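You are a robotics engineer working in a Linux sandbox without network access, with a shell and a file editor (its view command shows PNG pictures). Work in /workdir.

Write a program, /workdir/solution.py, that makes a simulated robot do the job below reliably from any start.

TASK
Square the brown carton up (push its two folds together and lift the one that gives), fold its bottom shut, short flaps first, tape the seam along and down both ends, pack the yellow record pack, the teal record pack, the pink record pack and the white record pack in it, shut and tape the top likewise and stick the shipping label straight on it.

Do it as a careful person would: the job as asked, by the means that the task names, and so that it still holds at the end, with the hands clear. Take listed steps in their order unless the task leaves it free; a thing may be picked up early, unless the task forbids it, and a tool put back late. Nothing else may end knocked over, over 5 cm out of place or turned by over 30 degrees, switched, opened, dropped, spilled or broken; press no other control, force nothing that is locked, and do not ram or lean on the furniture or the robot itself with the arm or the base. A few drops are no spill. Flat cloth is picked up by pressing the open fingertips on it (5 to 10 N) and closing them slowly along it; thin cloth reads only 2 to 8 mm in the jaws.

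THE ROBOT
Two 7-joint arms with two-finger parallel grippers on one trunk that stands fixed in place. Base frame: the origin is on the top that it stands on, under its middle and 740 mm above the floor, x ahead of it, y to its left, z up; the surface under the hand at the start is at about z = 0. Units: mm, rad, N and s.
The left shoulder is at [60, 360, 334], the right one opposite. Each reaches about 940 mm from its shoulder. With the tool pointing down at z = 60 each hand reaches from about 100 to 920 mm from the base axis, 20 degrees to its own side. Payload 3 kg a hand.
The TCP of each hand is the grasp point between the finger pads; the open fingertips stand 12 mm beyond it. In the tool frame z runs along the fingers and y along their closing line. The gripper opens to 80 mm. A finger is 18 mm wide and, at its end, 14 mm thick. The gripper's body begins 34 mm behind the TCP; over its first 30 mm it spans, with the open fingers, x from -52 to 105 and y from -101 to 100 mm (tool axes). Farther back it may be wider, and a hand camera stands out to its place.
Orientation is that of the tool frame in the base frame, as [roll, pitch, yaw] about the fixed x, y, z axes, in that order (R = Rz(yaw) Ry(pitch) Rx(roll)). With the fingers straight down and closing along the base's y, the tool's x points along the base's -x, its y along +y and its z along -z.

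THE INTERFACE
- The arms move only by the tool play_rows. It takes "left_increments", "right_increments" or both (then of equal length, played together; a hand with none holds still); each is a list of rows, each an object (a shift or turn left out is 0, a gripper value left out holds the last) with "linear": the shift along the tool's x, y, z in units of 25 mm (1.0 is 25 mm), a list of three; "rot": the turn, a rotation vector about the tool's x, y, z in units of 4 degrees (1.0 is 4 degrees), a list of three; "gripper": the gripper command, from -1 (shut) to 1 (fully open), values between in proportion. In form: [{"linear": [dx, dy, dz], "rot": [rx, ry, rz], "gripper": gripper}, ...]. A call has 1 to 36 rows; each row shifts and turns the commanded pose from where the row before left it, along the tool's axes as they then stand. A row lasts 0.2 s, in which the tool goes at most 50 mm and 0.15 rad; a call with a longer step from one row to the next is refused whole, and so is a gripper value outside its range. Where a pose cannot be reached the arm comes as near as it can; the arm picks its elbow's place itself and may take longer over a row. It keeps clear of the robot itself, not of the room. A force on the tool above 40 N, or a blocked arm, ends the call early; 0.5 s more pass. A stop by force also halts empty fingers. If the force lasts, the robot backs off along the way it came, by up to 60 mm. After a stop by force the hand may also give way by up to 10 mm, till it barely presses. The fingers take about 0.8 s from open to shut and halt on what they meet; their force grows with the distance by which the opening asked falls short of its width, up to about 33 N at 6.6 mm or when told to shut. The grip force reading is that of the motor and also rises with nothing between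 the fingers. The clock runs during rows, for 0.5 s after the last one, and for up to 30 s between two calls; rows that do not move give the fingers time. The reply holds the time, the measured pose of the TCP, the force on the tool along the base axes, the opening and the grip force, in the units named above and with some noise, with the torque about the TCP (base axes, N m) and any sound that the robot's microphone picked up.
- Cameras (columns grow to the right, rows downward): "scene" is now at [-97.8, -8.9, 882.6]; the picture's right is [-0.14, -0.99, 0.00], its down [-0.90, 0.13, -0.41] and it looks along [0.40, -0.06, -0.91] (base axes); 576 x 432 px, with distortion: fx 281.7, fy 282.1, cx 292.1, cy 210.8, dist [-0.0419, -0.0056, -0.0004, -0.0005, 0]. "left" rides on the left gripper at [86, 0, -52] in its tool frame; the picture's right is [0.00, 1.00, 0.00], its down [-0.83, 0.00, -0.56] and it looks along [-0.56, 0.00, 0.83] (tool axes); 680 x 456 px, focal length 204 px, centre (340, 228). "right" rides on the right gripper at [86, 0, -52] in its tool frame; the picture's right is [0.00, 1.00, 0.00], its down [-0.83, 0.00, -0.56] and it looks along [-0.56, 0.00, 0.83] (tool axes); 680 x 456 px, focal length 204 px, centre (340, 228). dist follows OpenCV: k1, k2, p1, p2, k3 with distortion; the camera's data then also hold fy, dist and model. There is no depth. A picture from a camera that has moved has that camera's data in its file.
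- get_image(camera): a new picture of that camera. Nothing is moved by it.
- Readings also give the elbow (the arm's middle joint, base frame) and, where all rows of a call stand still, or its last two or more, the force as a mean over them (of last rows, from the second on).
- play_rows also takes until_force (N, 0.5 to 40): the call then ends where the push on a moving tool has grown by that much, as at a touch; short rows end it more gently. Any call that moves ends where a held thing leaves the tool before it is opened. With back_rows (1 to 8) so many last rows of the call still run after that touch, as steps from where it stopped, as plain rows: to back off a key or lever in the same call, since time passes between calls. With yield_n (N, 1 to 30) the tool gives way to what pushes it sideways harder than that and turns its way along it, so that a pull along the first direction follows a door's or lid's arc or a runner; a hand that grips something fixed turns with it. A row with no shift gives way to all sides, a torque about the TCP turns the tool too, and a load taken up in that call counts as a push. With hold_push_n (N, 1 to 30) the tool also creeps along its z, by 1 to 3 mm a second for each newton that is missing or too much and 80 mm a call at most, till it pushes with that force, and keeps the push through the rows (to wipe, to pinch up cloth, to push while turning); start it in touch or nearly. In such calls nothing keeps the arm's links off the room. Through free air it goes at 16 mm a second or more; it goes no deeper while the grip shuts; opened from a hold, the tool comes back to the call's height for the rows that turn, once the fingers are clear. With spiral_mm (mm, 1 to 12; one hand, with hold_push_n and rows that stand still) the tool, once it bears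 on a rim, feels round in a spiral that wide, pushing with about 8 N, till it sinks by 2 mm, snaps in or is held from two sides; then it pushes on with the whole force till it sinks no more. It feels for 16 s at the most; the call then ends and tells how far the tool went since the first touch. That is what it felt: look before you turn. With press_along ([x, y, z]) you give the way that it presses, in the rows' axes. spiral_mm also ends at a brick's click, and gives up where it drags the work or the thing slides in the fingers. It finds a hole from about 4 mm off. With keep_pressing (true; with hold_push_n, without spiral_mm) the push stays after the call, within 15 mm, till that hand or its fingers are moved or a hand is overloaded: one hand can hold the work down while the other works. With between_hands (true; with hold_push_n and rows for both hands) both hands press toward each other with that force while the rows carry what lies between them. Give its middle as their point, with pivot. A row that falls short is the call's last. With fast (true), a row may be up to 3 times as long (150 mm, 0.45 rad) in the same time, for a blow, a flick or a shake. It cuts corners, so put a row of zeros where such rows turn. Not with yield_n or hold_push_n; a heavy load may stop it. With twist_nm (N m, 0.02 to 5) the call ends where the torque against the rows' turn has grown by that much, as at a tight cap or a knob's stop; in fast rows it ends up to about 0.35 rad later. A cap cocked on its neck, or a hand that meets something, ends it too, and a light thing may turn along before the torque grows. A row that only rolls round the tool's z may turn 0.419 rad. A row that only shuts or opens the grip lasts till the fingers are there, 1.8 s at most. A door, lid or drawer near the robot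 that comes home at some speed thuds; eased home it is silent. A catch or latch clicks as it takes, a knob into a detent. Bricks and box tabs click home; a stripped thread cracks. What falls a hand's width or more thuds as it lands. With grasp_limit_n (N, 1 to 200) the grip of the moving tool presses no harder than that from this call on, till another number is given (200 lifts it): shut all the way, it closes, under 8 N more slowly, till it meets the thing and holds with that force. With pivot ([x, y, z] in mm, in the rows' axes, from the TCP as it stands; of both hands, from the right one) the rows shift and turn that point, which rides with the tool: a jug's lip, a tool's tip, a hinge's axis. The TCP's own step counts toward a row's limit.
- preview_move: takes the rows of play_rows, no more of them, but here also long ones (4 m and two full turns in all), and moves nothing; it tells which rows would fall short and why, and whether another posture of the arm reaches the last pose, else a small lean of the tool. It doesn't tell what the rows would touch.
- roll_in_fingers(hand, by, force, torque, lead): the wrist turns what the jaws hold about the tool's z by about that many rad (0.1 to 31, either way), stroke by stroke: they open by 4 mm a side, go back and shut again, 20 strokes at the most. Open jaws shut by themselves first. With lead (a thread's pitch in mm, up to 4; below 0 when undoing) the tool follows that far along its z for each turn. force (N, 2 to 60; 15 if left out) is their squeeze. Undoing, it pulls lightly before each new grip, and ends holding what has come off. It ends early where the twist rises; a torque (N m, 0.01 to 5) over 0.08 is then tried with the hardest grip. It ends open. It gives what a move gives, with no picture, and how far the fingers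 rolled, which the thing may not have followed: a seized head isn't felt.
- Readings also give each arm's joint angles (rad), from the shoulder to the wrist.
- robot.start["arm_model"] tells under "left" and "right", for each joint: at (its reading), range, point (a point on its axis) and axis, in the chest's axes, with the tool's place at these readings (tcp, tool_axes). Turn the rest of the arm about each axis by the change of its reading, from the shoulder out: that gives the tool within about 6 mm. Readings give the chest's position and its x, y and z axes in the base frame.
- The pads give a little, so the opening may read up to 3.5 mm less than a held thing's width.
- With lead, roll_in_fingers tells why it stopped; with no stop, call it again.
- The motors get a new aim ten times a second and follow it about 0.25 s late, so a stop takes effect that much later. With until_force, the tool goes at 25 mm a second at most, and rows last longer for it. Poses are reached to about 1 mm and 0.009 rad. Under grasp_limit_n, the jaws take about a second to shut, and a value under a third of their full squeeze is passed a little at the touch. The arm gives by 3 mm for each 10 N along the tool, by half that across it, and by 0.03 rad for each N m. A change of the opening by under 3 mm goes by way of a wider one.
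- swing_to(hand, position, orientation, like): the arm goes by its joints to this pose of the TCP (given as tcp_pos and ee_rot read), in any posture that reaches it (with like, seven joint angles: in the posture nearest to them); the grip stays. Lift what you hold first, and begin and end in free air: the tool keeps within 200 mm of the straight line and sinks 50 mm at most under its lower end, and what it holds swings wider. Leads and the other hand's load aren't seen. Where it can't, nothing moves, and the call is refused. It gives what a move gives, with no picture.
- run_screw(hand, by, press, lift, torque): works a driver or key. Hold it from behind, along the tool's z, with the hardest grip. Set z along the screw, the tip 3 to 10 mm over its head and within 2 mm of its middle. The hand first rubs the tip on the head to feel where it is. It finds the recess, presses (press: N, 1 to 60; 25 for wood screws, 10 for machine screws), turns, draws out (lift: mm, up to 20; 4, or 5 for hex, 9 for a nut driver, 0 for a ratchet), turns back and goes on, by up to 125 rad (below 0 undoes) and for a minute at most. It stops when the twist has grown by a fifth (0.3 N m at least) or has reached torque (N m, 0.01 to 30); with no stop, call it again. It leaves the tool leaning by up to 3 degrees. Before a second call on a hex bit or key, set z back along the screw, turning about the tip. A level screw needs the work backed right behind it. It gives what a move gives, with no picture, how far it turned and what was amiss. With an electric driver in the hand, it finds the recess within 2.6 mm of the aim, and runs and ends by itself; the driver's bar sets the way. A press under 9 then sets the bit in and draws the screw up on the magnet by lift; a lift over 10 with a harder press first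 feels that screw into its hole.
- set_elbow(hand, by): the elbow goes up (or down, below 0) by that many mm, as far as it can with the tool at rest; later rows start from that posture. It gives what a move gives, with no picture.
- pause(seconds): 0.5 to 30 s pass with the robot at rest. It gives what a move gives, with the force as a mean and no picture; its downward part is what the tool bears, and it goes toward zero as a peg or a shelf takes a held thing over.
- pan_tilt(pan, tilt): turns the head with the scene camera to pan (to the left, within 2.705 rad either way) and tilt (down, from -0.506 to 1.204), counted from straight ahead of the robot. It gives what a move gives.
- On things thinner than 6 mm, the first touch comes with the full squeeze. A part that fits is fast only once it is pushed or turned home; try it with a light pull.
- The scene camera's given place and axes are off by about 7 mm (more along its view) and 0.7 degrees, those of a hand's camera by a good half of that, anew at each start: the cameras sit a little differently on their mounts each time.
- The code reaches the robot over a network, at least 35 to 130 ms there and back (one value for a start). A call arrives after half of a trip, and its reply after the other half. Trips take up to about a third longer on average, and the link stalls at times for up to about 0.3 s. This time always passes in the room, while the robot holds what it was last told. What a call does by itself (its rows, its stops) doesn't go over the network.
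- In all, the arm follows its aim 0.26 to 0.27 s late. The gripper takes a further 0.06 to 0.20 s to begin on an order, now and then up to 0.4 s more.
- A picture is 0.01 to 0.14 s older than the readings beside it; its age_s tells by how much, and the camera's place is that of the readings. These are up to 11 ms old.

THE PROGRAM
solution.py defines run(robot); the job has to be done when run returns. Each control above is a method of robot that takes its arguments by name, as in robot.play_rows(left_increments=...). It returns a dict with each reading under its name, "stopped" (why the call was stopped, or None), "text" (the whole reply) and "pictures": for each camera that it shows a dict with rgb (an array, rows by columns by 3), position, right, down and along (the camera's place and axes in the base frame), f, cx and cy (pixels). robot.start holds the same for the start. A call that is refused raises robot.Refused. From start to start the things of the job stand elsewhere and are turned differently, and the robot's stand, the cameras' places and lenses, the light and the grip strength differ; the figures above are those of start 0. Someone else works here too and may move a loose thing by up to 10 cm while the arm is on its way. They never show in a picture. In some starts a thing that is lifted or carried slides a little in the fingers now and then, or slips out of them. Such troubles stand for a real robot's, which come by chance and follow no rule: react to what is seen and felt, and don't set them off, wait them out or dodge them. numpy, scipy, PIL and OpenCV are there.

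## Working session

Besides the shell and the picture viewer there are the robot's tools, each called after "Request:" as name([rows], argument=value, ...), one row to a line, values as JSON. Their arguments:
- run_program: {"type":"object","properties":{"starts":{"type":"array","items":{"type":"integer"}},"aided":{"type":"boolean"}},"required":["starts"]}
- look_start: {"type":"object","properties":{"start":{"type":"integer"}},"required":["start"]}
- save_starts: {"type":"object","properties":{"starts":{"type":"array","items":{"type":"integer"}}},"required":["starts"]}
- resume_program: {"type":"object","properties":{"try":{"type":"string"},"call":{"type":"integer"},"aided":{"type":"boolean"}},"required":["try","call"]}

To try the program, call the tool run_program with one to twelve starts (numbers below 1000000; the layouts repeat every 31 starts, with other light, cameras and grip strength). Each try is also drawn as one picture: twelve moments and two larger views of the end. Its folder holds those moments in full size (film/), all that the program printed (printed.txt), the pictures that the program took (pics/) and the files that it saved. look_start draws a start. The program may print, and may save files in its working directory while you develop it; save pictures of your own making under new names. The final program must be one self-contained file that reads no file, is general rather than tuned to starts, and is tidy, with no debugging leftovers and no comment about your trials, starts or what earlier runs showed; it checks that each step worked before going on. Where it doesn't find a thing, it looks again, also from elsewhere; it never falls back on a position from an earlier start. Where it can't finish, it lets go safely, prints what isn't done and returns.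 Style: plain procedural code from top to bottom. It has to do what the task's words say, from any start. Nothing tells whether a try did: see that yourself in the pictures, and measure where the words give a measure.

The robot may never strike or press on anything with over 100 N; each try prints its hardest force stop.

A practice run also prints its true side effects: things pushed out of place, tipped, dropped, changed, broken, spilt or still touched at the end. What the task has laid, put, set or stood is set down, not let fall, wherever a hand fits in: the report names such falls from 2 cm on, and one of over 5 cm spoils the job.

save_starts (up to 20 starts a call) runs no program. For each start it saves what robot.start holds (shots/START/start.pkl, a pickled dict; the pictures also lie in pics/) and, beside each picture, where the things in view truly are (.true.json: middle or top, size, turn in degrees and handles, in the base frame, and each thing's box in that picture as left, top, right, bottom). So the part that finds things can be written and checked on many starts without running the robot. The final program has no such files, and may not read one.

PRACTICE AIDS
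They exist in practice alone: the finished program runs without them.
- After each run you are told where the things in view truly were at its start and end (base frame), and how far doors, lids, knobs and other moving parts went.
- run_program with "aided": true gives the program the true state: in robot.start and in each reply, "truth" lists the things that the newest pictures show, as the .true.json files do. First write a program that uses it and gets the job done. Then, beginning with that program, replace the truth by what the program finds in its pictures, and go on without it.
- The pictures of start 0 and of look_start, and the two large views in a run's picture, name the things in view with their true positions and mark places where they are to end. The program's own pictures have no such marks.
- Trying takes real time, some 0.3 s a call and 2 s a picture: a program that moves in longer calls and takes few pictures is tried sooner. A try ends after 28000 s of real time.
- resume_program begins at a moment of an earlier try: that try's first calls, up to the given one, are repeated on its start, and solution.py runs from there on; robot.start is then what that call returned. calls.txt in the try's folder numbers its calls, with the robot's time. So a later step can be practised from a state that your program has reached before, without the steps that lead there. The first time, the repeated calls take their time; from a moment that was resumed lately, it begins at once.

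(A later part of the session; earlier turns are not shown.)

```bash
cd /workdir; sed -n 1,420p src/d_job.py
```

```text
# ---------------------------------------------------------------- looking round

def from_above(y, work):
    """A picture of the table from the right hand, held so far to the left of the robot."""
    hop(R, [viewing(vec(310, y, 600 if 'rim' in STATE and y > -300 else 415), vec(270, y, 0), -X)], work=work)
    return look(R)


def search(name):
    """Looks for a thing all over the table and beside it, from one place after another."""
    last = PLACES[name][0][1] if name in PLACES else 0
    work = carton(92, 350) + [box((400, -300, 100), (600, 1600, 200))]
    for y in sorted((-850, -640, -400, -170, 60, 220), key=lambda y: abs(y - last)):
        with suppress(Trouble):
            if name != 'gun':
                return see(name, from_above(y, work) + look(SCENE), anywhere=True)
            y = np.clip(sum(red_ray(*from_above(y, work)))[1], -780, -30)
            return see_fallen_gun(from_above(y + 90, work) + from_above(y - 90, work) + look(SCENE))
    raise Unseen('the %s is nowhere to be seen' % name)


def stayed(name, *cameras):
    """Looks at a thing again, searches for it if it is gone, and tells whether it has stayed in place."""
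    try:
        return see(name, look(*cameras))
    except Unseen:
        search(name)
        return False


def survey():
    """Finds everything on the table."""
    views = look(L, R, SCENE)
    if not MOUNTS['error'].any():
        see_fingers(views[0])
        see_fingers(views[1])
    see_table(views)
    limit = STATE['table'][0] - 190  # the hands draw back from the wall before they swing
    play({hand: [moved(pose, min(limit - pose[0][0], 0) * X)] for hand, pose in AIM.items()}, stride=25)
    unknown = [box((400, -200, 100), (600, 1400, 200)), box((600, -200, 135), (300, 1400, 270))]
    travel(L, ASIDE[L], unknown)
    views += from_above(-170, unknown) + from_above(-640, unknown) + look(SCENE)
    for name in SHAPES:
        try:
            see(name, views if name == 'leaflet' else views[3:], anywhere=True)
        except Unseen:
            search(name)
    see_table(views)
    STATE['gun place'] = PLACES['gun']


def corner():
    """The leaflet's near left corner."""
    middle, axes = PLACES['leaflet']
    return middle + axes @ vec(-210, -75, 0) + max(0, 190 * axes[1, 1]) * Y


def carton(flaps, wide=190):
    """Boxes round the carton, once it is square.  Where it is upright, its flaps stand so high."""
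    if 'rim' in STATE:
        rim, u = STATE['rim']
        return [box((*rim[:2], (rim[2] + flaps) / 2), (220, wide, rim[2] + flaps), frame(Z, u))]
    if 'lying' in STATE:
        return [box(STATE['lying'][0], (230, 394, 188), frame(Z, STATE['lying'][1]))]
    return []


# ---------------------------------------------------------------- making room
# A grip is the tool's pose in the frame of the thing that it holds.

PARK_GRIP = 80 * Z, frame(-Z, X)
PACK_BALLS = np.array([(x, 0, z, 24) for x in (-74, -25, 25, 74) for z in (10, 60, 110, 154)])


def grasp(name, thinnest, thickest):
    """Shuts the right hand, and tells whether the thing is between its fingers."""
    go(R, grip=0, retries=1)
    if thinnest < width(R) < thickest:
        (origin, axes), (p, tool_axes) = PLACES[name], measured(R)
        STATE['held'] = name, ((p - origin) @ axes, axes.T @ tool_axes)
        del THINGS[name]
    return 'held' in STATE


def let_go(place, opening):
    """Opens the right hand on the thing that it has set down at this place."""
    go(R, grip=opening, rest=2)
    del LOAD[R]
    note(STATE.pop('held')[0], place)


def take_pack(name, plan, work=()):
    """Grips a pack and gives the rest of its way.  plan(centre, axes) is that way, from above the pack on."""
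    def ways():
        centre, axes = PLACES[name]
        return [plan(centre, axes), plan(centre, rot(Z, 180) @ axes)]

    for _ in range(5):
        k = hop(R, *ways(), work=work)
        if not stayed(name, R):
            continue
        go(R, moved(ways()[k][1], 40 * Z), grip=48, rest=1)
        if see(name, look(R)):
            way = ways()[k]
            go(R, moved(way[1], 32 * Z), way[1], stride=16)
            if grasp(name, 24, 37):
                LOAD[R] = PACK_BALLS
                return way[2:]
            go(R, grip=48)
        shift(R, 70 * Z)
    raise Trouble('the %s pack cannot be gripped' % name)


def stand_pack(name, centre, grip):
    """Sets the pack, which hangs a little above that place, down on the table."""
    axes = frame(Z, AIM[R][1][:, 0])
    go(R, holding(centre + 12 * Z, axes, see_held(name, grip)), stride=10)
    if not feel({R: -30 * Z}, 4):
        raise Trouble('the %s pack does not meet the table' % name)
    let_go((centre, axes), 44)
    shift(R, 70 * Z)
    see(name, look(R))


def free_spot(name):
    """A place on the right of the table where a pack can stand out of the way."""
    shaft = np.array([(u, 0, up) for u in range(-80, 81, 20) for up in range(30, 280, 30)])
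    grid = np.array([(x, y, 0) for x in range(-130, -600, -4) for y in range(30, 400, 5)])
    spots = STATE['table'] + grid
    taken = dict(THINGS, handy=moved_box(BOUNDS['gun'], handy_place()),
                 hand=moved_box(box((-110, -17, 0), (240, 220, 30)), handy_place()))
    del taken[name]
    for yaw in (90, 0, 60, 120, 30, 150):
        axes = rot(Z, yaw)
        free = (grid[:, 1] >= 30 + 50 * sin(yaw)) & (length((spots - SHOULDER[R])[:, :2]) > 360)
        for thing, block in taken.items():
            gaps = gap(spots[free, None] + shaft @ axes.T, 16, block).min(1)
            free[free] = gaps > (27 if thing in (*PACKS, 'leaflet') else 15)
        if free.any():
            return spots[free][np.argmax(spots[free] @ vec(1, -1.5, 0))] + 92 * Z, yaw
    raise Trouble('there is no free place for the %s pack' % name)


def park(name):
    """Stands a pack aside, because the carton needs its place."""
    passing = vec(400, -120, 400), frame(-Z, rot(Z, -120) @ X)

    def plan(centre, axes):
        axes = frame(Z, axes[:, 0] * np.sign(axes[:, 0] @ (SHOULDER[R] - centre)))
        return [holding(centre + by, axes, PARK_GRIP)
                for by in (110 * Z, 0, 20 * Z, vec(max(290 - centre[0], 0), 0, 220))] + [passing]

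    def cost(way):
        return strain(R, trace(R, joints(R), [AIM[R]] + way))[0]

    spot, yaw = free_spot(name)
    go(R, *take_pack(name, plan))
    spin = (yaw - azimuth(passing[1][:, 0])) % 180
    halfway = vec(min(430, corner()[0]), -480, 425)
    ways = [[(p, rot(Z, share * angle) @ passing[1])
             for p, share in ((halfway, 0.5), (spot + 330 * Z, 1), (spot + 110 * Z, 1))]
            for angle in (spin - 180, spin)]
    if min(map(cost, ways)) > 0.2:
        command('set_elbow', hand=R, by=400)
    go(R, *min(ways, key=cost))
    stand_pack(name, spot, PARK_GRIP)


# ---------------------------------------------------------------- squaring the carton up

def left_fold():
    """The middle of the flat carton's left fold, and the direction from there to its right fold."""
    middle, axes = PLACES['carton']
    return middle - 195 * axes[:, 0], axes[:, 0]


def squaring_place():
    """Where the flat carton's left fold is to lie, left of the leaflet, and the direction to its right fold."""
    return vec(min(385, STATE['table'][0] - 232), corner()[1] + 470, 0), -Y


def dragging(fold, u):
    """The way of the left hand that drags the flat carton round the leaflet to the squaring place."""
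    goal, u2 = squaring_place()
    ahead = np.cross(Z, u2)
    spin = wrapped(azimuth(u2) - azimuth(u))
    middle, end = fold + 195 * u, goal + 195 * u2
    half = 197 * (cos(spin) + abs(sin(spin)))
    first, second = middle, end
    if (middle - end) @ u2 > 45:
        first, second = (p + ahead * min(0, (corner() - p) @ ahead - reach - 10)
                         for p, reach in ((middle - (half - 150) * u2, half), (end, 200)))
    way = []
    for p, angle in ((middle, 0), (first, 0), ((2 * first + second) / 3, spin / 2), ((first + 2 * second) / 3, spin),
                     (second, spin), (end, spin)):
        along = rot(Z, angle) @ u
        p = p - 110 * along + 80 * np.cross(Z, along)
        axes = rot(along, -np.clip((450 - p[0]) / 3.5, 0, 40)) @ frame(-Z, np.cross(along, Z))
        axes = rot(np.cross(along, Z), 2) @ axes
        way.append((p + 12 * Z - axes @ vec(-9, 0, 12), axes))
    return [moved(way[0], 80 * Z)] + way


def drag():
    """Drags the flat carton to where both hands can get at its folds."""
    goal, u2 = squaring_place()
    for _ in range(5):
        stayed('carton', SCENE)
        fold, u = left_fold()
        if np.abs(fold + 195 * u - goal - 195 * u2).max() < 22 and u @ u2 > cos(8):
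            return
        hop(L, dragging(fold, u))
        if not see('carton', look(L, SCENE)):
            continue
        way = dragging(*left_fold())
        go(L, moved(way[1], 8 * Z), grip=80)
        if not feel({L: -13 * Z}, 3):
            raise Trouble('the flat carton is not under the hand')
        for pose in way[1:]:
            slide(L, pose, 11, 25)
        shift(L, 100 * Z)
        note('carton', (goal + 195 * u2, frame(Z, u2)))
        travel(L, ASIDE[L])
    raise Trouble('the flat carton does not follow the hand')


def at_folds(crease, u, angle, push, rise=0, tilt=None):
    """Hand poses with a fingertip's edge in each fold of the carton, opened by angle about its lower crease."""
    tilt = np.interp(angle, (12, 40, 134), (0, 18, 62)) if tilt is None else tilt
    poses = {}
    for hand, side, wall, slope, spare in ((L, -u, 210, tilt, 8), (R, u, 180, angle - tilt, 12)):
        axes = leaning(side, min(angle - slope + spare * max(0, 1 - angle / 90), 45, 24 + 1.6 * slope), side)
        tip = crease + wall * (cos(slope) * side + sin(slope) * Z) - push * side + rise * Z
        poses[hand] = tip - axes @ vec(-9, 0, 11.8), axes
    return poses


def square():
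    """Pushes the folds together, lifts the right one, and bends the carton past square since it springs back."""
    def bending(squeeze):
        return ([(angle, np.interp(angle, (10, 35, 90, 134), (squeeze, 2.5, 1.5, -2)))
                 for angle in (2, 4, 7, 10, 13, 17, 22, 28, 35, 45, 55, 65, 78, 90, 102, 114, 125, 134)]
                + [(angle, 0, 0, tilt) for angle, tilt in ((118, 52), (104, 40), (94, 28), (90, 17), (86, 7))])

    def ways(stages):
        return both([{hand: moved(pose, bias[hand]) for hand, pose in at_folds(crease, u, *stage).items()}
                     for stage in stages])

    bias = {L: 0 * Z, R: 0 * Z}
    drag()
    steady = False
    for _ in range(4):
        fold, u = left_fold()
        crease = fold + 210 * u + 20 * np.cross(Z, u) + 4 * Z
        if steady:
            break
        near_flaps = box(fold + 170 * u + 150 * np.cross(u, Z) + 160 * Z, (340, 100, 340), rot(Z, azimuth(u)))
        hop_both(ways([(2, -12, 60), (2, -12)] + bending(7)), [near_flaps])
        steady = see('carton', look(L, R, SCENE))
    play(ways([(2, -12, 12)]), {L: 0, R: 0})
    settle(L, R)
    play(ways([(2, -9)]), stride=1.5, rest=2)
    bias = {hand: (AIM[hand][0] - measured(hand)[0]) * Z for hand in (L, R)}
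    if not feel({L: 20 * u, R: -20 * u}, 5):
        raise Trouble('the hands do not meet the folds')
    for hand, pose in at_folds(crease, u, 2, 0).items():
        bias[hand] += u * ((AIM[hand][0] - pose[0]) @ u)
    play(ways([(2, -2), (2, 7)]), stride=2, rest=2)
    stages = bending(7 + np.clip((25 - (force(R) - force(L)) @ u / 2) / 2.8, -2, 4))
    play(ways(stages[:7]), stride=4, turn=0.05)
    play(ways(stages[7:18]), stride=10, turn=0.05, rest=18)
    play(ways(stages[18:]), stride=10, turn=0.05)
    play({L: [moved(AIM[L], -12 * u - 8 * Z)], R: [moved(AIM[R], 15 * u + 5 * Z)]}, stride=3)
    play({L: [moved(AIM[L], -70 * u + 60 * Z)], R: [moved(AIM[R], 60 * u + 20 * Z)]}, {L: 80, R: 80})
    STATE['lying'] = fold + 114 * u + 94 * Z, u
    see_lying(look(L, R, SCENE))


# ---------------------------------------------------------------- carrying the carton between both hands

def at_walls(centre, u, roll, lean, half):
    """Hand poses with the open fingertips on the two end walls, the cameras rolled about u from straight up."""
    facing = u if abs(roll) < 90 else -Y  # with one finger above the other, the hands need not face the walls squarely
    x = rot(facing, roll) @ Z
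    return {hand: touching(centre + half * side * u, side * u, frame(-side * facing * cos(lean) - x * sin(lean), x))
            for hand, side in SIGN.items()}


def turning_place(height, reach):
    """Where the hands hold the carton at this height, beside the leaning leaflet, while it reaches so far ahead."""
    ahead = min(375, corner()[0] - 112 + 0.55 * height, STATE['table'][0] - 18 - reach)
    return vec(ahead, corner()[1] + 138, height)


def working_place():
    return vec(min(310, corner()[0] - 118), 50, 0), -Y


def carry(plan, see_it):
    """Takes the carton by its end walls and sets it down elsewhere.

    plan() gives the stages (centre, direction, roll, lean) of its way.
    """
    def ways(stages, half):
        return [at_walls(*stage, half) for stage in stages]

    for _ in range(3):
        stages = plan()
        hop_both(both(ways([(stages[0][0] + 25 * Z, *stages[0][1:])], 150) + ways(stages[:1], 128)
                      + ways(stages, 109) + ways(stages[-1:], 150)), carton(2))
        if see_it(look(L, R, SCENE)):
            break
    stages = plan()
    play(both(ways(stages[:1], 128)), {L: 80, R: 80}, stride=20, rest=1)
    for half in (106, 104, 102):
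        play(both(ways(stages[:1], half)), stride=3, rest=2)
        if (force(R) - force(L)) @ stages[0][1] / 2 > 5:
            break
    else:
        raise Trouble('the carton is not between the hands')
    play(both(ways(stages[1:-1], half)), stride=25, turn=0.08, rest=2, retries=1)
    if (force(R) - force(L)) @ stages[-1][1] / 2 < 2:
        raise Trouble('the carton has left the hands')
    play(both(ways(stages[-1:], half)), stride=3, rest=1, retries=1)
    play(both(ways(stages[-1:], 150)), stride=8)


def stand_up():
    """Stands the squared carton on its top flaps at the working place."""
    goal, end = working_place()
    end = rot(Z, 4) @ end

    def plan():
        centre, u = STATE['lying']
        stages = [(centre, u, 40, 0), (centre + 12 * Z, u, 40, 0)]
        for a in range(0, 91, 15):
            spot = turning_place(max(197 * sin(a) + 94 * cos(a) + 12, 125), 197 * cos(a) + 94 * sin(a))
            stages.append((spot, -Y, 40 - a, 0))
        stages += [(p, end, -50, 24) for p in (vec(goal[0], spot[1], 209), goal + 209 * Z, goal + 196 * Z)]
        return stages

    carry(plan, see_lying)
    STATE.update(rim=(goal + 297 * Z, end), flaps=(0, 0, 0))


def turn_over():
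    """Stands the carton on its taped bottom."""
    spot = turning_place(220, 200)
    goal, end = working_place()

    def plan():
        rim, u = STATE['rim']
        stages = [(rim - 123 * Z, u, 90, -15), (rim - 108 * Z, u, 90, -15), (vec(rim[0], spot[1], 220), -Y, 90, -15)]
        stages += [(spot, -Y, roll, 0) for roll in range(90, -91, -30)]
        stages += [(p, end, -90, 15) for p in (vec(goal[0], spot[1], 160), goal + 137 * Z, goal + 124 * Z)]
        return stages

    carry(plan, see_upright)
    STATE.update(rim=(goal + 208 * Z, end), flaps=(0, 0, 0))


# ---------------------------------------------------------------- folding flaps
# rim is the middle between the long flaps' hinges and u runs along them, to the right.
# A flap's angle is 0 where it stands upright and 90 where it is shut.
# STATE['flaps'] holds the angles of the short flaps, the near one and the far one.

def on_flap(hinge, out, angle, radius, off):
    """A point over a flap's outer face, and the face's normal."""
    normal = out * cos(angle) + Z * sin(angle)
    return hinge + radius * (Z * cos(angle) - out * sin(angle)) + (2 + off) * normal, normal


def at_short_flaps(rim, u, angle, off=0, radius=59):
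    far = np.cross(Z, u)
    return {hand: touching(*on_flap(rim + 107 * out - 12 * far - 4 * Z, out, angle, radius - angle / 12, off),
                           rot(Z, 33 * SIGN[hand]) @ leaning(out, 43, -far)) for hand, out in ((L, -u), (R, u))}


def on_short_flaps(rim, u, up):
    far = np.cross(Z, u)
    return touching(rim - 68 * far + (up - 2) * Z, Z, leaning(far, 17, -far), 80)


def from_the_right(u, ahead, lean, roll):
    return rot(Z, ahead) @ leaning(u, lean, u) @ rot(Z, roll)


def at_far_flap(rim, u, angle, off=0, up=0):
    far, splayed = np.cross(Z, u), max(-angle / 70, 0)
    spot = on_flap(rim + 91.5 * far + 81 * u + up * Z, far, angle, 77 - abs(angle) / 7 - 14 * splayed, off)
    return touching(*spot, from_the_right(u, 25 - 25 * splayed, 60 - 5 * splayed, -15 * splayed))


def behind_wall(rim, u, off=0, up=0):
    far = np.cross(Z, u)
    return touching(rim + (93.5 + off) * far + 82 * u + (up - 20) * Z, far, from_the_right(u, 22, 54, -6))


def at_near_flap(rim, u, angle, off=0, up=0):
    near = np.cross(u, Z)
    axes = leaning(near, max(angle, 0) / 6, near)
    hinge = rim + 91.5 * near + (-20 if top_up(rim) else 48) * u
    if angle >= 0:
        point = on_flap(hinge, near, angle, 72, off)[0]
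    else:
        point = on_flap(hinge, near, angle, 92, 0)[0] - 20 * Z + off * near
    return point + up * Z - axes @ vec(-9, 0, 12), axes


def astride(rim, u, angle, off=0, up=0):
    """The left hand's fingers on either side of the seam, one of them on the near flap at this angle."""
    near = np.cross(u, Z)
    out = rot(Z, 45) @ near
    axes = leaning(out, 25, out)
    point = on_flap(rim + 91.5 * near - 38 * u, near, angle, 60, off)[0]
    return point + up * Z - axes @ vec(np.interp(angle, (50, 70), (-9, 9)), 40, 12), axes


def beside_seam(rim, u, up):
    near = np.cross(u, Z)
```

```bash
cd /workdir; sed -n 420,1081p src/d_job.py | cut -c1-200 | head -c 29000
```

```text
    near = np.cross(u, Z)
    return touching(rim + 80 * near + (2 + up) * Z, Z, leaning(near, 16, near))


def on_carton(alongs, beyonds, ups):
    """A grid of points, counted from the middle of the rim."""
    rim, u = STATE['rim']
    return rim + np.stack(np.meshgrid(alongs, beyonds, ups), -1).reshape(-1, 3) @ frame(Z, u).T


def top_up(rim):
    return bool(rim[2] < 250)


def shutting(rim, u):
    """The moves that shut the four upper flaps, creasing each of them, and leave the left hand on them."""
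    first, last = (-70, 94) if top_up(rim) else (0, 98)
    fold = sorted({*range(first, 81, 10), 84, 86, 88, 90, *(range(12, 30, 1) if top_up(rim) else ())})
    return dict(
        ready=both([at_short_flaps(rim, u, 0, 60), at_short_flaps(rim, u, 0, 8)]),
        fold_short=both([at_short_flaps(rim, u, a) for a in (*range(0, 81, 10), *range(86, last + 1, 2))]),
        leave=both([at_short_flaps(rim, u, a) for a in (85, 70, 55)] + [at_short_flaps(rim, u, 20, 45, 92)]),
        over={L: [on_short_flaps(rim - 100 * u, u, 125), on_short_flaps(rim, u, 125), on_short_flaps(rim, u, 60)],
              R: [at_far_flap(rim + 70 * u, u, 0, -30, 50), at_far_flap(rim + 60 * u, u, first, 20),
                  at_far_flap(rim, u, first, 20)]},
        hold={L: [on_short_flaps(rim, u, up) for up in (4, 2, 0, -2)]},
        fold_far={R: [at_far_flap(rim, u, a) for a in fold + [92]]},
        spring={R: [at_far_flap(rim, u, a) for a in (70, 50, 30, 20)]},
        out={L: [on_short_flaps(rim, u, 125), at_near_flap(rim, u, first, 15, 40 - first)],
             R: [behind_wall(rim, u, 15, 60), behind_wall(rim, u, 15)]},
        brace={L: [at_near_flap(rim, u, first, 12)], R: [behind_wall(rim, u)]},
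        fold_near={L: [at_near_flap(rim, u, a) for a in fold[:-1] + [89]]},
        rise={L: [at_near_flap(rim, u, a) for a in (70, 50, 30)] + [at_near_flap(rim, u, 20, 0, 40)],
              R: [behind_wall(rim, u)] * 3 + [behind_wall(rim, u, 15)]},
        change={L: [astride(rim, u, 20, 10, 50)], R: [behind_wall(rim, u, 15, 60)]},
        again={R: [at_far_flap(rim + 8 * u, u, a) for a in (15, 30, 50, 70, 82, 85, 88, 90, 92)]},
        press={L: [astride(rim, u, a) for a in (15, 30, 50, 70, 82, 85, 88, 90)] + [astride(rim, u, 90, -2)]},
        away={R: [at_far_flap(rim + 8 * u, u, 90, 4), at_far_flap(rim + 40 * u, u, 90, 20),
                  at_far_flap(rim + 80 * u + 30 * np.cross(Z, u), u, 90, 70)]})


def flaps_after():
    """The angles at which the flaps stand after each of the moves that bend them."""
    wide, creased = (-69, 25) if top_up(STATE['rim'][0]) else (0, 47)
    return dict(fold_short=(51, wide, wide), fold_far=(86, wide, creased), fold_near=(87, creased, creased),
                again=(90, creased, 90), press=(90, 90, 90))


def shut():
    """Folds the upper flaps shut, the short ones first.  The left hand stays on them."""
    names = list(shutting(*STATE['rim']))
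    if STATE['flaps'][1] > 0:
        names = names[names.index('change'):]
    elif STATE['flaps'][2] > 0:
        names = names[names.index('out'):]
    for _ in range(3):
        rim, u = STATE['rim']
        later = {L: [astride(rim, u, 90, 12), beside_seam(rim, u, 12), beside_seam(rim, u, 0)]}
        splayed = carton(38, 358) if top_up(rim) else []
        hop_both(script([*map(shutting(rim, u).get, names), later]), carton(92) + splayed)
        if see_upright(look(L, R, SCENE)):
            break
    grips = {'over': {L: 80}, names[0]: {L: 80, R: 0}, 'ready': {L: 0, R: 0}}
    for name in names:
        if name in ('over', 'brace', 'again', 'press'):
            see_upright(look(L, R, SCENE))
        play(shutting(*STATE['rim'])[name], grips.get(name), retries=2, rest=12 if name.startswith('fold') else 2,
             stride=25 if name in ('ready', 'leave', 'over', 'out', 'rise', 'change', 'away') else 8)
        STATE['flaps'] = max(STATE['flaps'], flaps_after().get(name, ()))
    if abs(bear_down(L, 9)[2]) > 6:
        raise Trouble('the flaps do not lie flat')


def in_long_flaps(rim, u, angle, off=0, up=0):
    """Hand poses with the shut fingertips on the inside of the long flaps, these being bent outward by angle."""
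    return {hand: touching(*on_flap(rim + 91.5 * out - 20 * u + up * Z, -out, angle, 74 - angle / 10, off),
                           leaning(out, max(6 - angle / 10, -3), out))
            for hand, out in ((L, np.cross(u, Z)), (R, np.cross(Z, u)))}


def splay():
    """Bends the long top flaps outward, so that a hand can set the packs right down in the carton."""
    def ways(stages):
        return both([in_long_flaps(*STATE['rim'], *stage) for stage in stages])

    outward = [(angle,) for angle in (*range(0, 121, 10), 124, 127, 130)]
    for _ in range(3):
        hop_both(ways([(0, 10, 60), (0, 10)] + outward), carton(92))
        if see_upright(look(L, R, SCENE)):
            break
    play(ways([(0, 10, 60)]), {L: 0, R: 0}, rest=4)
    play(ways([(0, 10)]), stride=10)
    play(ways(outward), stride=7, rest=8, retries=1)
    STATE['flaps'] = 0, -69, -69
    play(ways([(angle,) for angle in range(120, 69, -10)]), stride=8)
    play({hand: [moved(AIM[hand], 90 * Z)] for hand in (L, R)})
    travel(L, ASIDE[L], carton(92, 350))


# ---------------------------------------------------------------- packing

PACK_GRIP = vec(-6, 0, 85), rot(Y, -5) @ frame(-Z, X)
SLOTS = ((71, 8), (36, 6.5), (-71, -8), (-17.5, 0))  # how far beyond the middle each pack stands, and its lean


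def into_slot(slot, lean, grip=PACK_GRIP):
    """The way down into the carton; the pack leans so that a finger fits between it and the wall."""
    rim, u = STATE['rim']
    axes = rot(u, lean) @ frame(Z, u)
    centre = vec(*rim[:2], 8 + 16 * abs(sin(lean))) - 4 * u + 92 * axes[:, 2]
    return [holding(centre + (slot - inward * np.sign(lean)) * np.cross(Z, u) + up * Z, axes, grip)
            for up, inward in ((315, 12), (30, 12), (13, 0))]


def stow(name, slot, lean):
    """Stands a pack in the carton."""
    def plan(centre, axes):
        spin = wrapped(azimuth(STATE['rim'][1]) - azimuth(axes[:, 0]) - 75) + 75
        stages = [(centre + up * Z, 0) for up in (100, 0, 245)]
        stages += [(vec(min(430, corner()[0]), -450, 357), spin / 3), (vec(380, -200, 407), spin * 2 / 3)]
        return [holding(p, rot(Z, angle) @ axes, PACK_GRIP) for p, angle in stages] + into_slot(slot, lean)

    go(R, *take_pack(name, plan, carton(92, 350))[:3])
    see_upright(look(SCENE))
    go(R, into_slot(slot, lean)[0])
    go(R, *into_slot(slot, lean, see_held(name, PACK_GRIP)), stride=18)
    if not feel({R: -32 * Z}, 4):
        raise Trouble('the %s pack does not meet the bottom of the carton' % name)
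    let_go(PLACES[name], 39)
    del THINGS[name], PLACES[name]
    shift(R, 22 * (Z - AIM[R][1][:, 2]), stride=8, retries=1)
    shift(R, 110 * Z)


def check_pack(name, slot):
    views = look(R, SCENE)
    see_upright(views)
    top = on_carton(range(-80, 81, 10), slot + np.arange(-30, 31, 5), [-18])
    if max(share_of(name, [view], top) for view in views) < 0.15:
        raise Unseen('the %s pack does not show in the carton' % name)


# ---------------------------------------------------------------- taping
# The gun's x runs along its handle toward the roller, and its z along the roll's axis.

def on_handle(up, pitch, spin=0, side=0, back=0):
    """A grip on the gun's handle from that side of it, with the fingers pitched toward the roller."""
    axes = rot(X, side) @ rot(Y, -pitch) @ frame(-Z, X) @ rot(Z, spin)
    return HANDLE + (46 - back) * X + up * rot(X, side) @ Z, axes


def grips_from(sides, *styles):
    """Grips from these sides of the handle, in these styles (pitch, spin), that keep clear of the rest of the gun."""
    centres, radii = BODY[AT_PALM:AT_WRIST, 1:4], BODY[AT_PALM:AT_WRIST, 4]
    grips = [on_handle(2 + max(pitch - 15, 0) / 3, pitch, spin, side, back)
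             for pitch, spin in styles for side in sides for back in ((24,) if side else (0, 24))]
    return [(p, axes) for p, axes in grips if apart(p + centres @ axes.T, radii, GUN_BALLS[:, :3], GUN_BALLS[:, 3]) > 2]


GUN_GRIP = on_handle(7, 33)
CARRYING_GRIPS = [on_handle(2, 10), GUN_GRIP, on_handle(2, -15, 180)]
GUN_WEIGHT = 4.3
PASSING = vec(340, -190, 380)  # where the handle is when the hands pass the gun to each other
GUN_BALLS = np.array([(138, -48, 15, 20), (138, -48, -15, 20), (105, -30, 0, 32), (-90, -17, 0, 20), (-140, -17, 0, 20)]
                     + [(36 + 26 * cos(a), 9 + 26 * sin(a), 0, 33) for a in range(0, 360, 60)])


def hold_gun(grip):
    """Notes the grip on the gun.  In a weak grip the gun droops till its tail meets the palm."""
    STATE['held'] = 'gun', grip
    droop = np.clip(33 - np.degrees(np.arcsin(grip[1][0, 2])), 0, 25) * np.sign(grip[1][0, 0])
    LOAD[R] = np.vstack([np.column_stack([(GUN_BALLS[:, :3] - grip[0]) @ grip[1] @ rot(Y, angle), GUN_BALLS[:, 3]])
                         for angle in {0, round(droop)}])


def room_for(body, way):
    """How near the balls, which ride along the way, come to anything on the table but the gun."""
    centres = np.array([p + body[:, -4:-1] @ axes.T for p, axes in in_step({R: way})[R]])
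    blocks = [block for name, block in THINGS.items() if name != 'gun'] + carton(92) + FIXED[:3] + [FOOT[R]]
    return min(gap(centres, body[:, -1], block).min() for block in blocks)


def at_gun(place, grip, *ups):
    """The hand's poses so far over the gun; they lean and keep away from the arm's base where that is close."""
    p, axes = holding(*place, grip)
    close = np.clip(235 - length((p - SHOULDER[R])[:2]), 0, 38) / 40
    away = axes[:, 1] * np.sign(axes[:, 1] @ (p - SHOULDER[R]))
    outward = rot(np.cross(Z, away), 22 * close)
    return [(p + outward @ (up * Z + 0.6 * close * max(up - 30, 0) * away), outward @ axes) for up in ups]


def take_gun(grips, up=100, onward=lambda grip: []):
    """Lifts the tape gun with the one of the grips that suits the onward way best, and tells whether any did."""
    def way(grip, *ups):
        return at_gun(PLACES['gun'], grip, *ups)

    def opening(grip):
        return 46 + 14 * abs(grip[1][2, 1])

    def clear(grip):
        return way(grip, 0)[0][1][2, 2] < -0.6 and room_for(opened(opening(grip))[:AT_FOREARM], way(grip, 0, 70)) > 0

    for _ in range(5):
        work = carton(60) + [THINGS['gun']]
        options = [(cost, {R: q}, grip) for grip in filter(clear, grips) for top in (70, 55)
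                   for cost, q in ranked(R, way(grip, top, 30, 0, 30, up) + onward(grip), work) if cost < 1.2]
        if not options:
            return False
        grip = take_best(options, carton(60))
        go(R, grip=opening(grip))
        if not stayed('gun', R):
            continue
        go(R, *way(grip, 35))
        settle(R)
        go(R, *way(grip, 0), stride=12, retries=1)
        if grasp('gun', 15, opening(grip) - 14):
            off = (STATE['held'][1][0] - grip[0]) @ grip[1]
            hold_gun((grip[0] + grip[1] @ (off * (X + Z)), grip[1]))
            go(R, *way(grip, 30, up), stride=25)
            return True
        go(R, *way(grip, 70), grip=46)
        search('gun')
    raise Trouble('the tape gun cannot be gripped')


def drag_gun(goal):
    """Drags the tape gun by its roll toward the goal, to where it lies flat with room for the hand round its handle."""
    def on_roll(by, turn, up, spin, lean):
        return touching(roll + by + (top + up) * Z, Z, rot(Z, spin + turn) @ frame(-Z, X) @ rot(Y, lean))

    def dragged(by, turn):
        return roll + by - rot(Z, turn) @ axes @ ROLL, rot(Z, turn) @ axes

    def drawback(move):
        p, turned = dragged(*move)
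        pose = holding(p * (X + Y) + 29 * Z, frame(Z, turned[:, 0]), on_handle(2, 10, back=12))
        reach = length((vec(pose[0], roll + move[0]) - SHOULDER[R])[:, :2]).min()
        tight = max(30 - room_for(opened(46)[:AT_FOREARM], [pose]), 300 - reach, 0)
        face_down = 2 * (top > 45) * move[0] @ axes[:, 2]  # a gun on its edge tips the way that it is dragged
        return 8 * tight + face_down + length(p - goal[0]) + 150 * length(turned[:, 0] - goal[1][:, 0])

    now = origin, axes = PLACES['gun']
    roll, top = origin + axes @ ROLL, 1 / max(abs(axes[2, 2]) / 24.5, length(axes[2, :2]) / 53.7)
    work, least = carton(92) + [THINGS['gun']], min(room_for(GUN_BALLS, [now]) - 3, 5)
    moves = [(vec(x, y, 0), turn) for x in range(-120, 121, 40) for y in range(-120, 121, 40)
             for turn in range(-60, 61, 20) if x or y]
    free = [move for move in sorted(moves, key=drawback) if room_for(GUN_BALLS, [now, dragged(*move)]) > least]
    for by, turn in free[:50:7]:
        ways = [[on_roll(share * by, share * turn, up, spin, lean) for share, up in ((0, 60), (0, 0), (1, 0), (1, 60))]
                for spin in range(0, 360, 30) for lean in (-25, 0, 25)]
        options = [(cost, {R: q}, way) for way in ways if room_for(opened(60)[:AT_FOREARM], way) > 0
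                   for cost, q in ranked(R, way, work) if cost < 1]
        if options:
            break
    else:
        raise Trouble('the tape gun is hemmed in')
    way = take_best(options, work)
    go(R, moved(way[1], 30 * Z), grip=60 if top < 26 else 0, rest=3)
    if not feel({R: -45 * Z}, 3):
        raise Trouble('the tape gun is not under the hand')
    del THINGS['gun']
    PLACES['gun'] = dragged(by, turn)
    for pose in way[1:3]:
        slide(R, pose, 12, 12)
    go(R, way[3])
    search('gun')


def hanging(grip):
    """The pose, nose down, in which the hands pass the gun to each other while the right one has this grip."""
    axes = frame(-Z, rot(Z, -80) @ X) @ frame(X, -grip[1][:, 2]).T
    return PASSING - axes @ HANDLE, axes


def out_of_plumb(grip):
    """The angle by which the hanging gun has turned in the fingers, as told by the torque of its weight."""
    lever = hanging(grip)[1] @ (vec(22, 2, 1) - grip[0]) / 1000
    torque = vec(*STATE['readings']['right_wrist_torque']) - np.cross(lever, -GUN_WEIGHT * Z)
    return np.degrees(torque @ AIM[R][1][:, 1] / GUN_WEIGHT / -lever[2])


def change_grip(new):
    """The left hand takes the gun by its tail and turns it, so that the right hand can grip it anew."""
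    def way(grip, *backs):
        p, axes = holding(*hanging(grip), grip)
        return [(p - back * axes[:, 2], axes) for back in backs]

    def on_tail(up, spin=0):
        return PASSING + (50 + up) * Z, frame(-Z, rot(Z, 100 + spin) @ X)

    old = STATE['held'][1]
    spin = (azimuth(hanging(new)[1][:, 2]) - azimuth(hanging(old)[1][:, 2]) + 225) % 360 - 225
    turning = [on_tail(0, share * spin) for share in (0, 0.5, 1)]
    hop_both({L: [on_tail(80)] + turning, R: way(old, 0, 0, 110, 110)}, carton(92))
    for gain in (1, 0.5, 0.3):
        old = old[0], old[1] @ rot(Y, gain * out_of_plumb(old))
        play({L: [on_tail(60)], R: way(old, 0)}, {L: 60}, rest=2)
    settle(L, R)
    go(L, turning[0], stride=10)
    go(L, grip=0)
    if width(L) < 15:
        raise Trouble('the left hand does not get hold of the tape gun')
    try:
        let_go(hanging(new), 60)
        go(R, *way(old, 110), stride=20)
        go(L, *turning)
        hop(R, way(new, 110, 0), work=carton(92) + [THINGS['gun']])
        go(R, *way(new, 40), stride=20, rest=2)
        settle(R)
        go(R, *way(new, 0), stride=10)
        if not grasp('gun', 15, 38):
            go(R, grip=60)
            go(R, *way(new, 110), stride=20)
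            raise Trouble('the right hand does not get hold of the tape gun')
        hold_gun(new)
    finally:
        THINGS.pop('gun', None)
        if R not in LOAD:
            feel({L: -160 * Z}, 3, 5)
        go(L, grip=55, rest=2)
    shift(L, 80 * Z)
    travel(L, ASIDE[L], carton(92) + [moved_box(BOUNDS['gun'], hanging(new))])


def fetch_gun(place):
    """Picks the tape gun up, however it lies, with a grip in which it can be laid down at this place.

    Tells whether it has also been carried there, as it is where the straight way is free.
    """
    def way(grip):
        return at_gun(place, grip, up, 30, 0, 30, 70)

    for _ in range(5):
        for up, nose in ((30, 10), (140, 80)):
            free = room_for(GUN_BALLS, [moved(PLACES['gun'], nose * Z), moved(place, nose * Z)]) > 10
            if free and PLACES['gun'][1][2, 2] > 0.9 and take_gun(CARRYING_GRIPS, up, way):
                go(R, way(STATE['held'][1])[0], stride=25, turn=0.1)
                return True
        grips = grips_from([0], (5, 0), (-15, 180), (30, 0), (5, 180))
        grips = [grip for grip in grips if ranked(R, way(grip))[0][0] < 1]
        if take_gun(grips):
            return False
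        if grips and PLACES['gun'][1][2, 2] < 0.85 and take_gun(grips_from((0, 90, 180, -90), (5, 0), (30, 0))):
            change_grip(grips[0])
            return False
        drag_gun(place)
    raise Trouble('the hand does not get at the tape gun')


def lay_gun(place):
    """Lays the tape gun down at this place, unless it lies there already."""
    if R not in LOAD and steps(place, PLACES['gun'], 15, 0.15) == 1:
        return
    if R in LOAD or not fetch_gun(place):
        hop(R, at_gun(place, STATE['held'][1], 100, 30, 0, 30, 70), work=carton(92))
    grip = STATE['held'][1]
    go(R, *at_gun(place, see_held('gun', grip), 25), stride=15)
    if not feel({R: -35 * Z}, 2.5, 1):
        raise Trouble('the tape gun does not meet the table')
    let_go(place, 50)
    go(R, *at_gun(place, grip, 30, 70), stride=20)
    see('gun', look(R))


def handy_place():
    """A place beside the label feeder where the arm easily gets at the gun with the grip for taping."""
    places = [(vec(STATE['table'][0] - 487, y, 29), rot(Z, 22)) for y in range(-655, -760, -20)]
    return max(places, key=lambda place: gap(place[0] + GUN_BALLS[:, :3] @ place[1].T, GUN_BALLS[:, 3],
                                             THINGS['feeder']).min().clip(max=20))


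def put_gun_handy():
    lay_gun(handy_place())


def put_gun_back():
    lay_gun(STATE['gun place'])


def put_gun_aside():
    """Lays the gun in the table's corner, because the hand needs its place to get at the label."""
    lay_gun((STATE['table'] + vec(-180, 75, 29), np.eye(3)))


def on_seam(grip, along, up, lean, beyond=0, roll=0):
    """The hand's pose with the roller's axis at this place over the seam, the gun leaning ahead by lean."""
    rim, u = STATE['rim']
    far = np.cross(Z, u)
    axes = rot(u, roll) @ frame(far, -Z * cos(lean) - u * sin(lean))
    return holding(rim + along * u + beyond * far + (up + 2) * Z - axes @ ROLLER, axes, grip)


def tape():
    """Rolls tape up the left end, along the seam and down the right end, while the left hand holds the flaps."""
    def way(*stages):
        return [on_seam(grip, *stage) for stage in stages]

    see_upright(look(L, R, SCENE))
    grip = GUN_GRIP
    if not take_gun([grip]):
        raise Trouble('the tape gun does not lie handy')
    lead = way((230, 53, 10, 135, 21), (-60, 53, 10, 135, 21), (-122, 38, 7, 40), (-142, 5, 5), (-140, -60, 2))
    begun = lead + way((-118, -60, 2), (-118, 10, 2), (-88, 10, 0))
    whole = begun + way((70, 10, 51), (121, 10, 51), (121, -62, 51), (121, -62, 41), (170, 0, 45))
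    traced = trace(R, postures(R, lead[0]), whole)
    costs = strain(R, traced, alone=True) + strain(R, trace(R, traced[0], begun))
    take_best([(cost, {R: q}, None) for cost, q in zip(costs, traced[0])], carton(2))
    go(R, *lead[1:], stride=30, rest=2)
    weight = -force(R)[2]
    grip = see_held(*STATE['held'])
    HEARD.clear()
    go(R, *way((-128, -60, 2)), stride=8)
    go(R, *way((-110, -60, 2)), stride=2, rest=2)
    go(R, *way((-110, -3, 2), (-110, 5, 2), (-107, 10, 2), (-97, 10, 2), (-88, 9, 0)), stride=4, rest=2, retries=1)
    if 'rip' not in HEARD:
        raise Trouble('the tape does not come off the roll')
    rim, u = STATE['rim']
    go(L, astride(rim, u, 90, 12), beside_seam(rim, u, 12), stride=10)
    go(L, beside_seam(rim, u, -2), stride=2, rest=2, retries=1)
    bear_down(L, 10)
    go(R, *way((-20, 8, 22)), stride=10, rest=2, retries=1)
    lower = bear_down(R, 5, weight)
    go(R, *[moved(pose, lower) for pose in way((70, 7, 51), (105, 7, 51))], stride=10, retries=1)
    go(R, *way((113, 7, 51), (122, 5, 51), (126, -2, 51), (124, -10, 51), (116, -12, 51), (116, -62, 51)), stride=4)
    for along, lean in [(116, lean) for lean in range(47, 38, -2)] + [(113, lean) for lean in range(40, 51, 2)]:
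        go(R, *way((along, -62, lean)), stride=2, rest=2)
        if 'snap' in HEARD:
            break
    else:
        raise Trouble('the tape is not cut')
    go(R, *way((135, -60, 45), (170, 0, 45)), stride=15)
    go(L, beside_seam(rim, u, 20), beside_seam(rim - 60 * u, u, 70))
    travel(L, ASIDE[L], carton(2))


def taped():
    views = look(R, SCENE)
    see_upright(views)
    return share_of('orange', views[1:], on_carton(range(-100, 101, 10), (-5, 5), [2])) > 0.7


def seal():
    if min(STATE['flaps']) < 90 or not taped():
        put_gun_handy()
        shut()
        tape()
        if not taped():
            raise Trouble('the tape does not cover the seam')


# ---------------------------------------------------------------- labelling
# A label's place is its middle and the direction from there to the end by which it is taken.

def at_label(middle, free, back, up, slope=38):
    """The right hand's pose at the label's corner, the fingers pointing across the label and down by slope."""
    out = np.cross(Z, free)
    return middle + 47 * free + (33 + back) * out + (up - 3) * Z, frame(-out * cos(slope) - Z * sin(slope), -free)


def on_label(middle, free, along, across, up=0, lean=21):
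    """The left hand's pose with the edge of its shut fingertips at this place on the label."""
    out = np.cross(Z, free)
    side = rot(Z, -35) @ -out
    return touching(middle + along * free + across * out - 8 * side + up * Z, Z, leaning(side, lean, side))


def take_label():
    """Pinches the corner that sticks out of the feeder, and lifts the label off."""
    def way():
        middle, axes = PLACES['feeder']
        return [at_label(middle, axes[:, 0], *stage) for stage in ((50, 110), (30, 12), (0, 0), (0, 20), (0, 110))]

    face = np.array([(x, y, 0) for x in range(-50, 11, 5) for y in range(-30, 31, 5)])
    for _ in range(4):
        hop(R, way(), work=carton(2) + [THINGS['gun']])
        if not stayed('feeder', R, SCENE):
            continue
        go(R, way()[1], grip=46, stride=30)
        if not see('feeder', look(R)):
            shift(R, 100 * Z)
            continue
        go(R, way()[1])
        settle(R)
        go(R, way()[2], stride=10, rest=1)
        go(R, way()[3], grip=0, stride=5, rest=2, retries=1)
        go(R, way()[4], stride=10, retries=1)
        middle, axes = PLACES['feeder']
        if share_of('slate', look(R), middle + face @ axes.T) > 0.5:
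            LOAD[R] = np.array([(x, 0, 35, 40) for x in (20, 80)])
            return
    raise Trouble('the label does not come off the feeder')


def label_place():
    rim, u = STATE['rim']
    return rim + 47 * np.cross(Z, u) + 2 * Z, u


def laying(off=0, askew=0):
    """The right hand's ways to lay the label on the far flap and to leave it there.

    They make up for a label that would lie so far off and askew.
    """
    (middle, free), back = label_place(), rot(Z, -askew)
    stages = dict(ready=[(0, -10, 110)], lay=[(0, -34, 64), (0, -17, 48), (0, -9, 27)], loose=[(0, -8, 32)],
                  peel=[(30, 12, 32), (50, 25, 45)], away=[(170, 40, 120)])
    return {name: [at_label(middle + along * free - back @ (off * (X + Y)), back @ free, out, up, 60)
                   for along, out, up in stages[name]] for name in stages}


def stroke(place, across, *alongs):
    """Sets the left fingertips down on the label, and draws them along it."""
    way = [on_label(*place, along, across) for along in alongs]
    go(L, moved(AIM[L], 9 * Z), moved(way[0], 9 * Z), moved(way[0], 5 * Z), stride=12, rest=1, retries=1)
    if not feel({L: -11 * Z}, 2, 0.6):
        raise Trouble('the label is not under the hand')
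    for pose in way:
        slide(L, pose, 5, 7)


def lay_label():
    """Lays the label on the carton; the left hand pins it there while the right one comes off its glue."""
    def pinning():
        stages = (-78, -25, 130, 6), (-78, -35, 50, 14), (-20, -27, 25), (-20, -27), (-46, -27), (-25, -18)
        return [on_label(*label_place(), *stage) for stage in stages]

    if share_of('white', look(SCENE), on_carton(range(-50, 51, 10), range(15, 80, 10), [2])) > 0.5:
        return LOAD.clear()
    ways = laying()
    hop_both(script([{L: pinning()[:2], R: ways['ready'] * 2}, {R: ways['lay']}, {L: pinning()[2:]},
                     {R: ways['peel'] + ways['away']}]), carton(2))
    see_upright(look(L, R, SCENE))
    ways = laying()
    play({L: pinning()[1:2], R: ways['ready']}, {L: 0}, stride=25, rest=2)
    go(R, *ways['lay'], stride=6, rest=2)
    seen, askew = see_label(look(L, R, SCENE), *label_place(), held=True)
    if abs(askew) > 3 or length(seen - label_place()[0]) > 7:
        ways = laying(seen - label_place()[0], askew)
        go(R, *ways['lay'], stride=6, rest=2)
    go(L, pinning()[2], stride=12)
    stroke(label_place(), -27, -20, -46)
    stroke(label_place(), -18, -25)
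    LOAD.clear()
    go(R, *ways['loose'], grip=14, stride=6, rest=2, retries=1)
    go(R, *ways['peel'], stride=6, rest=2, retries=1)
    go(R, *ways['away'], stride=25, retries=1)
    shift(L, 90 * Z)
    travel(R, ASIDE[R], carton(2))


def label_seen():
    """Where the label lies on the carton; it has to lie straight."""
    views = look(L, SCENE)
    see_upright(views)
    middle, askew = see_label(views, *label_place(), held=False)
    if abs(askew) > 8:
        print('The label lies askew by %.0f degrees.' % askew)
    return middle, rot(Z, askew) @ label_place()[1]


def wipe_label():
    """Wipes the whole label down."""
    hop(L, [on_label(*label_place(), *stage) for stage in ((-25, -18, 90), (-46, -27), (46, 27))], work=carton(2))
    go(L, grip=0)
    place = label_seen()
    for across in (-27, -9, 9, 27):
        stroke(place, across, 46, -46)
    go(L, moved(AIM[L], 20 * Z), on_label(*place, -25, -18, 90))
    label_seen()
    travel(L, ASIDE[L], carton(2))


# ---------------------------------------------------------------- the job

def retreat():
    """Draws the hands back, and sets down what the right one holds."""
    if 'held' in STATE and width(R) < 10:
        del STATE['held'], LOAD[R]
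    for hand in (R, L):
        with suppress(Trouble):
            if hand == R and 'held' in STATE and STATE['held'][0] in PACKS:
                shift(R, max((500 if 'rim' in STATE else 390) - AIM[R][0][2], 1) * Z, stride=15, retries=1)
            elif AIM[hand][0][2] < 420:
                shift(hand, 40 * Z - 40 * AIM[hand][1][:, 2], stride=10, retries=1)
    with suppress(Trouble):
        travel(L, ASIDE[L], carton(92, 350))
    if 'held' in STATE and STATE['held'][0] == 'gun':
        put_gun_handy()
    elif 'held' in STATE:
        name, grip = STATE['held']
        centre, axes = PLACES[name]
        way = [holding(centre + up * Z, axes, grip) for up in (245, 30)]
        hop(R, way, work=carton(92, 350))
        go(R, way[1])
        stand_pack(name, centre, PACK_GRIP if 'rim' in STATE else PARK_GRIP)
    for hand in (R, L):
        travel(hand, ASIDE[hand], carton(92, 350))


def look_again():
    """Finds anew what a mishap may have moved."""
    with suppress(Trouble):
        if 'rim' in STATE:
            sprung = [flaps for flaps in flaps_after().values() if flaps[0] < 90]
            if STATE['flaps'] > sprung[-1] and not taped():
                STATE['flaps'] = sprung[-1]
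            see_upright(look(SCENE), [flaps for flaps in sprung if flaps > STATE['flaps']][:1])
        elif 'lying' in STATE:
            see_lying(look(SCENE))
    for name in BOUNDS:
        if name in PLACES and name not in THINGS:
            search(name)


def job():
    """(what, step, arguments) for each step, in their order."""
    todo = [('finding the things', survey, ()), ('laying the tape gun ready', put_gun_handy, ())]
    todo += [('standing the %s pack aside' % name, park, (name,)) for name in reversed(PACKS)]
    todo += [('squaring the carton up', square, ()),
             ('standing it up', stand_up, ()),
             ('shutting and taping the bottom', seal, ()),
             ('laying the tape gun down', put_gun_handy, ()),
             ('turning the carton over', turn_over, ()),
             ('opening the top', splay, ())]
    for name, (slot, lean) in zip(PACKS, SLOTS):
        todo += [('packing the %s pack' % name, stow, (name, slot, lean)), ('checking it', check_pack, (name, slot))]
    return todo + [('shutting and taping the top', seal, ()),
                   ('laying the tape gun aside', put_gun_aside, ()),
                   ('taking the label', take_label, ()),
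                   ('laying it on the carton',
```

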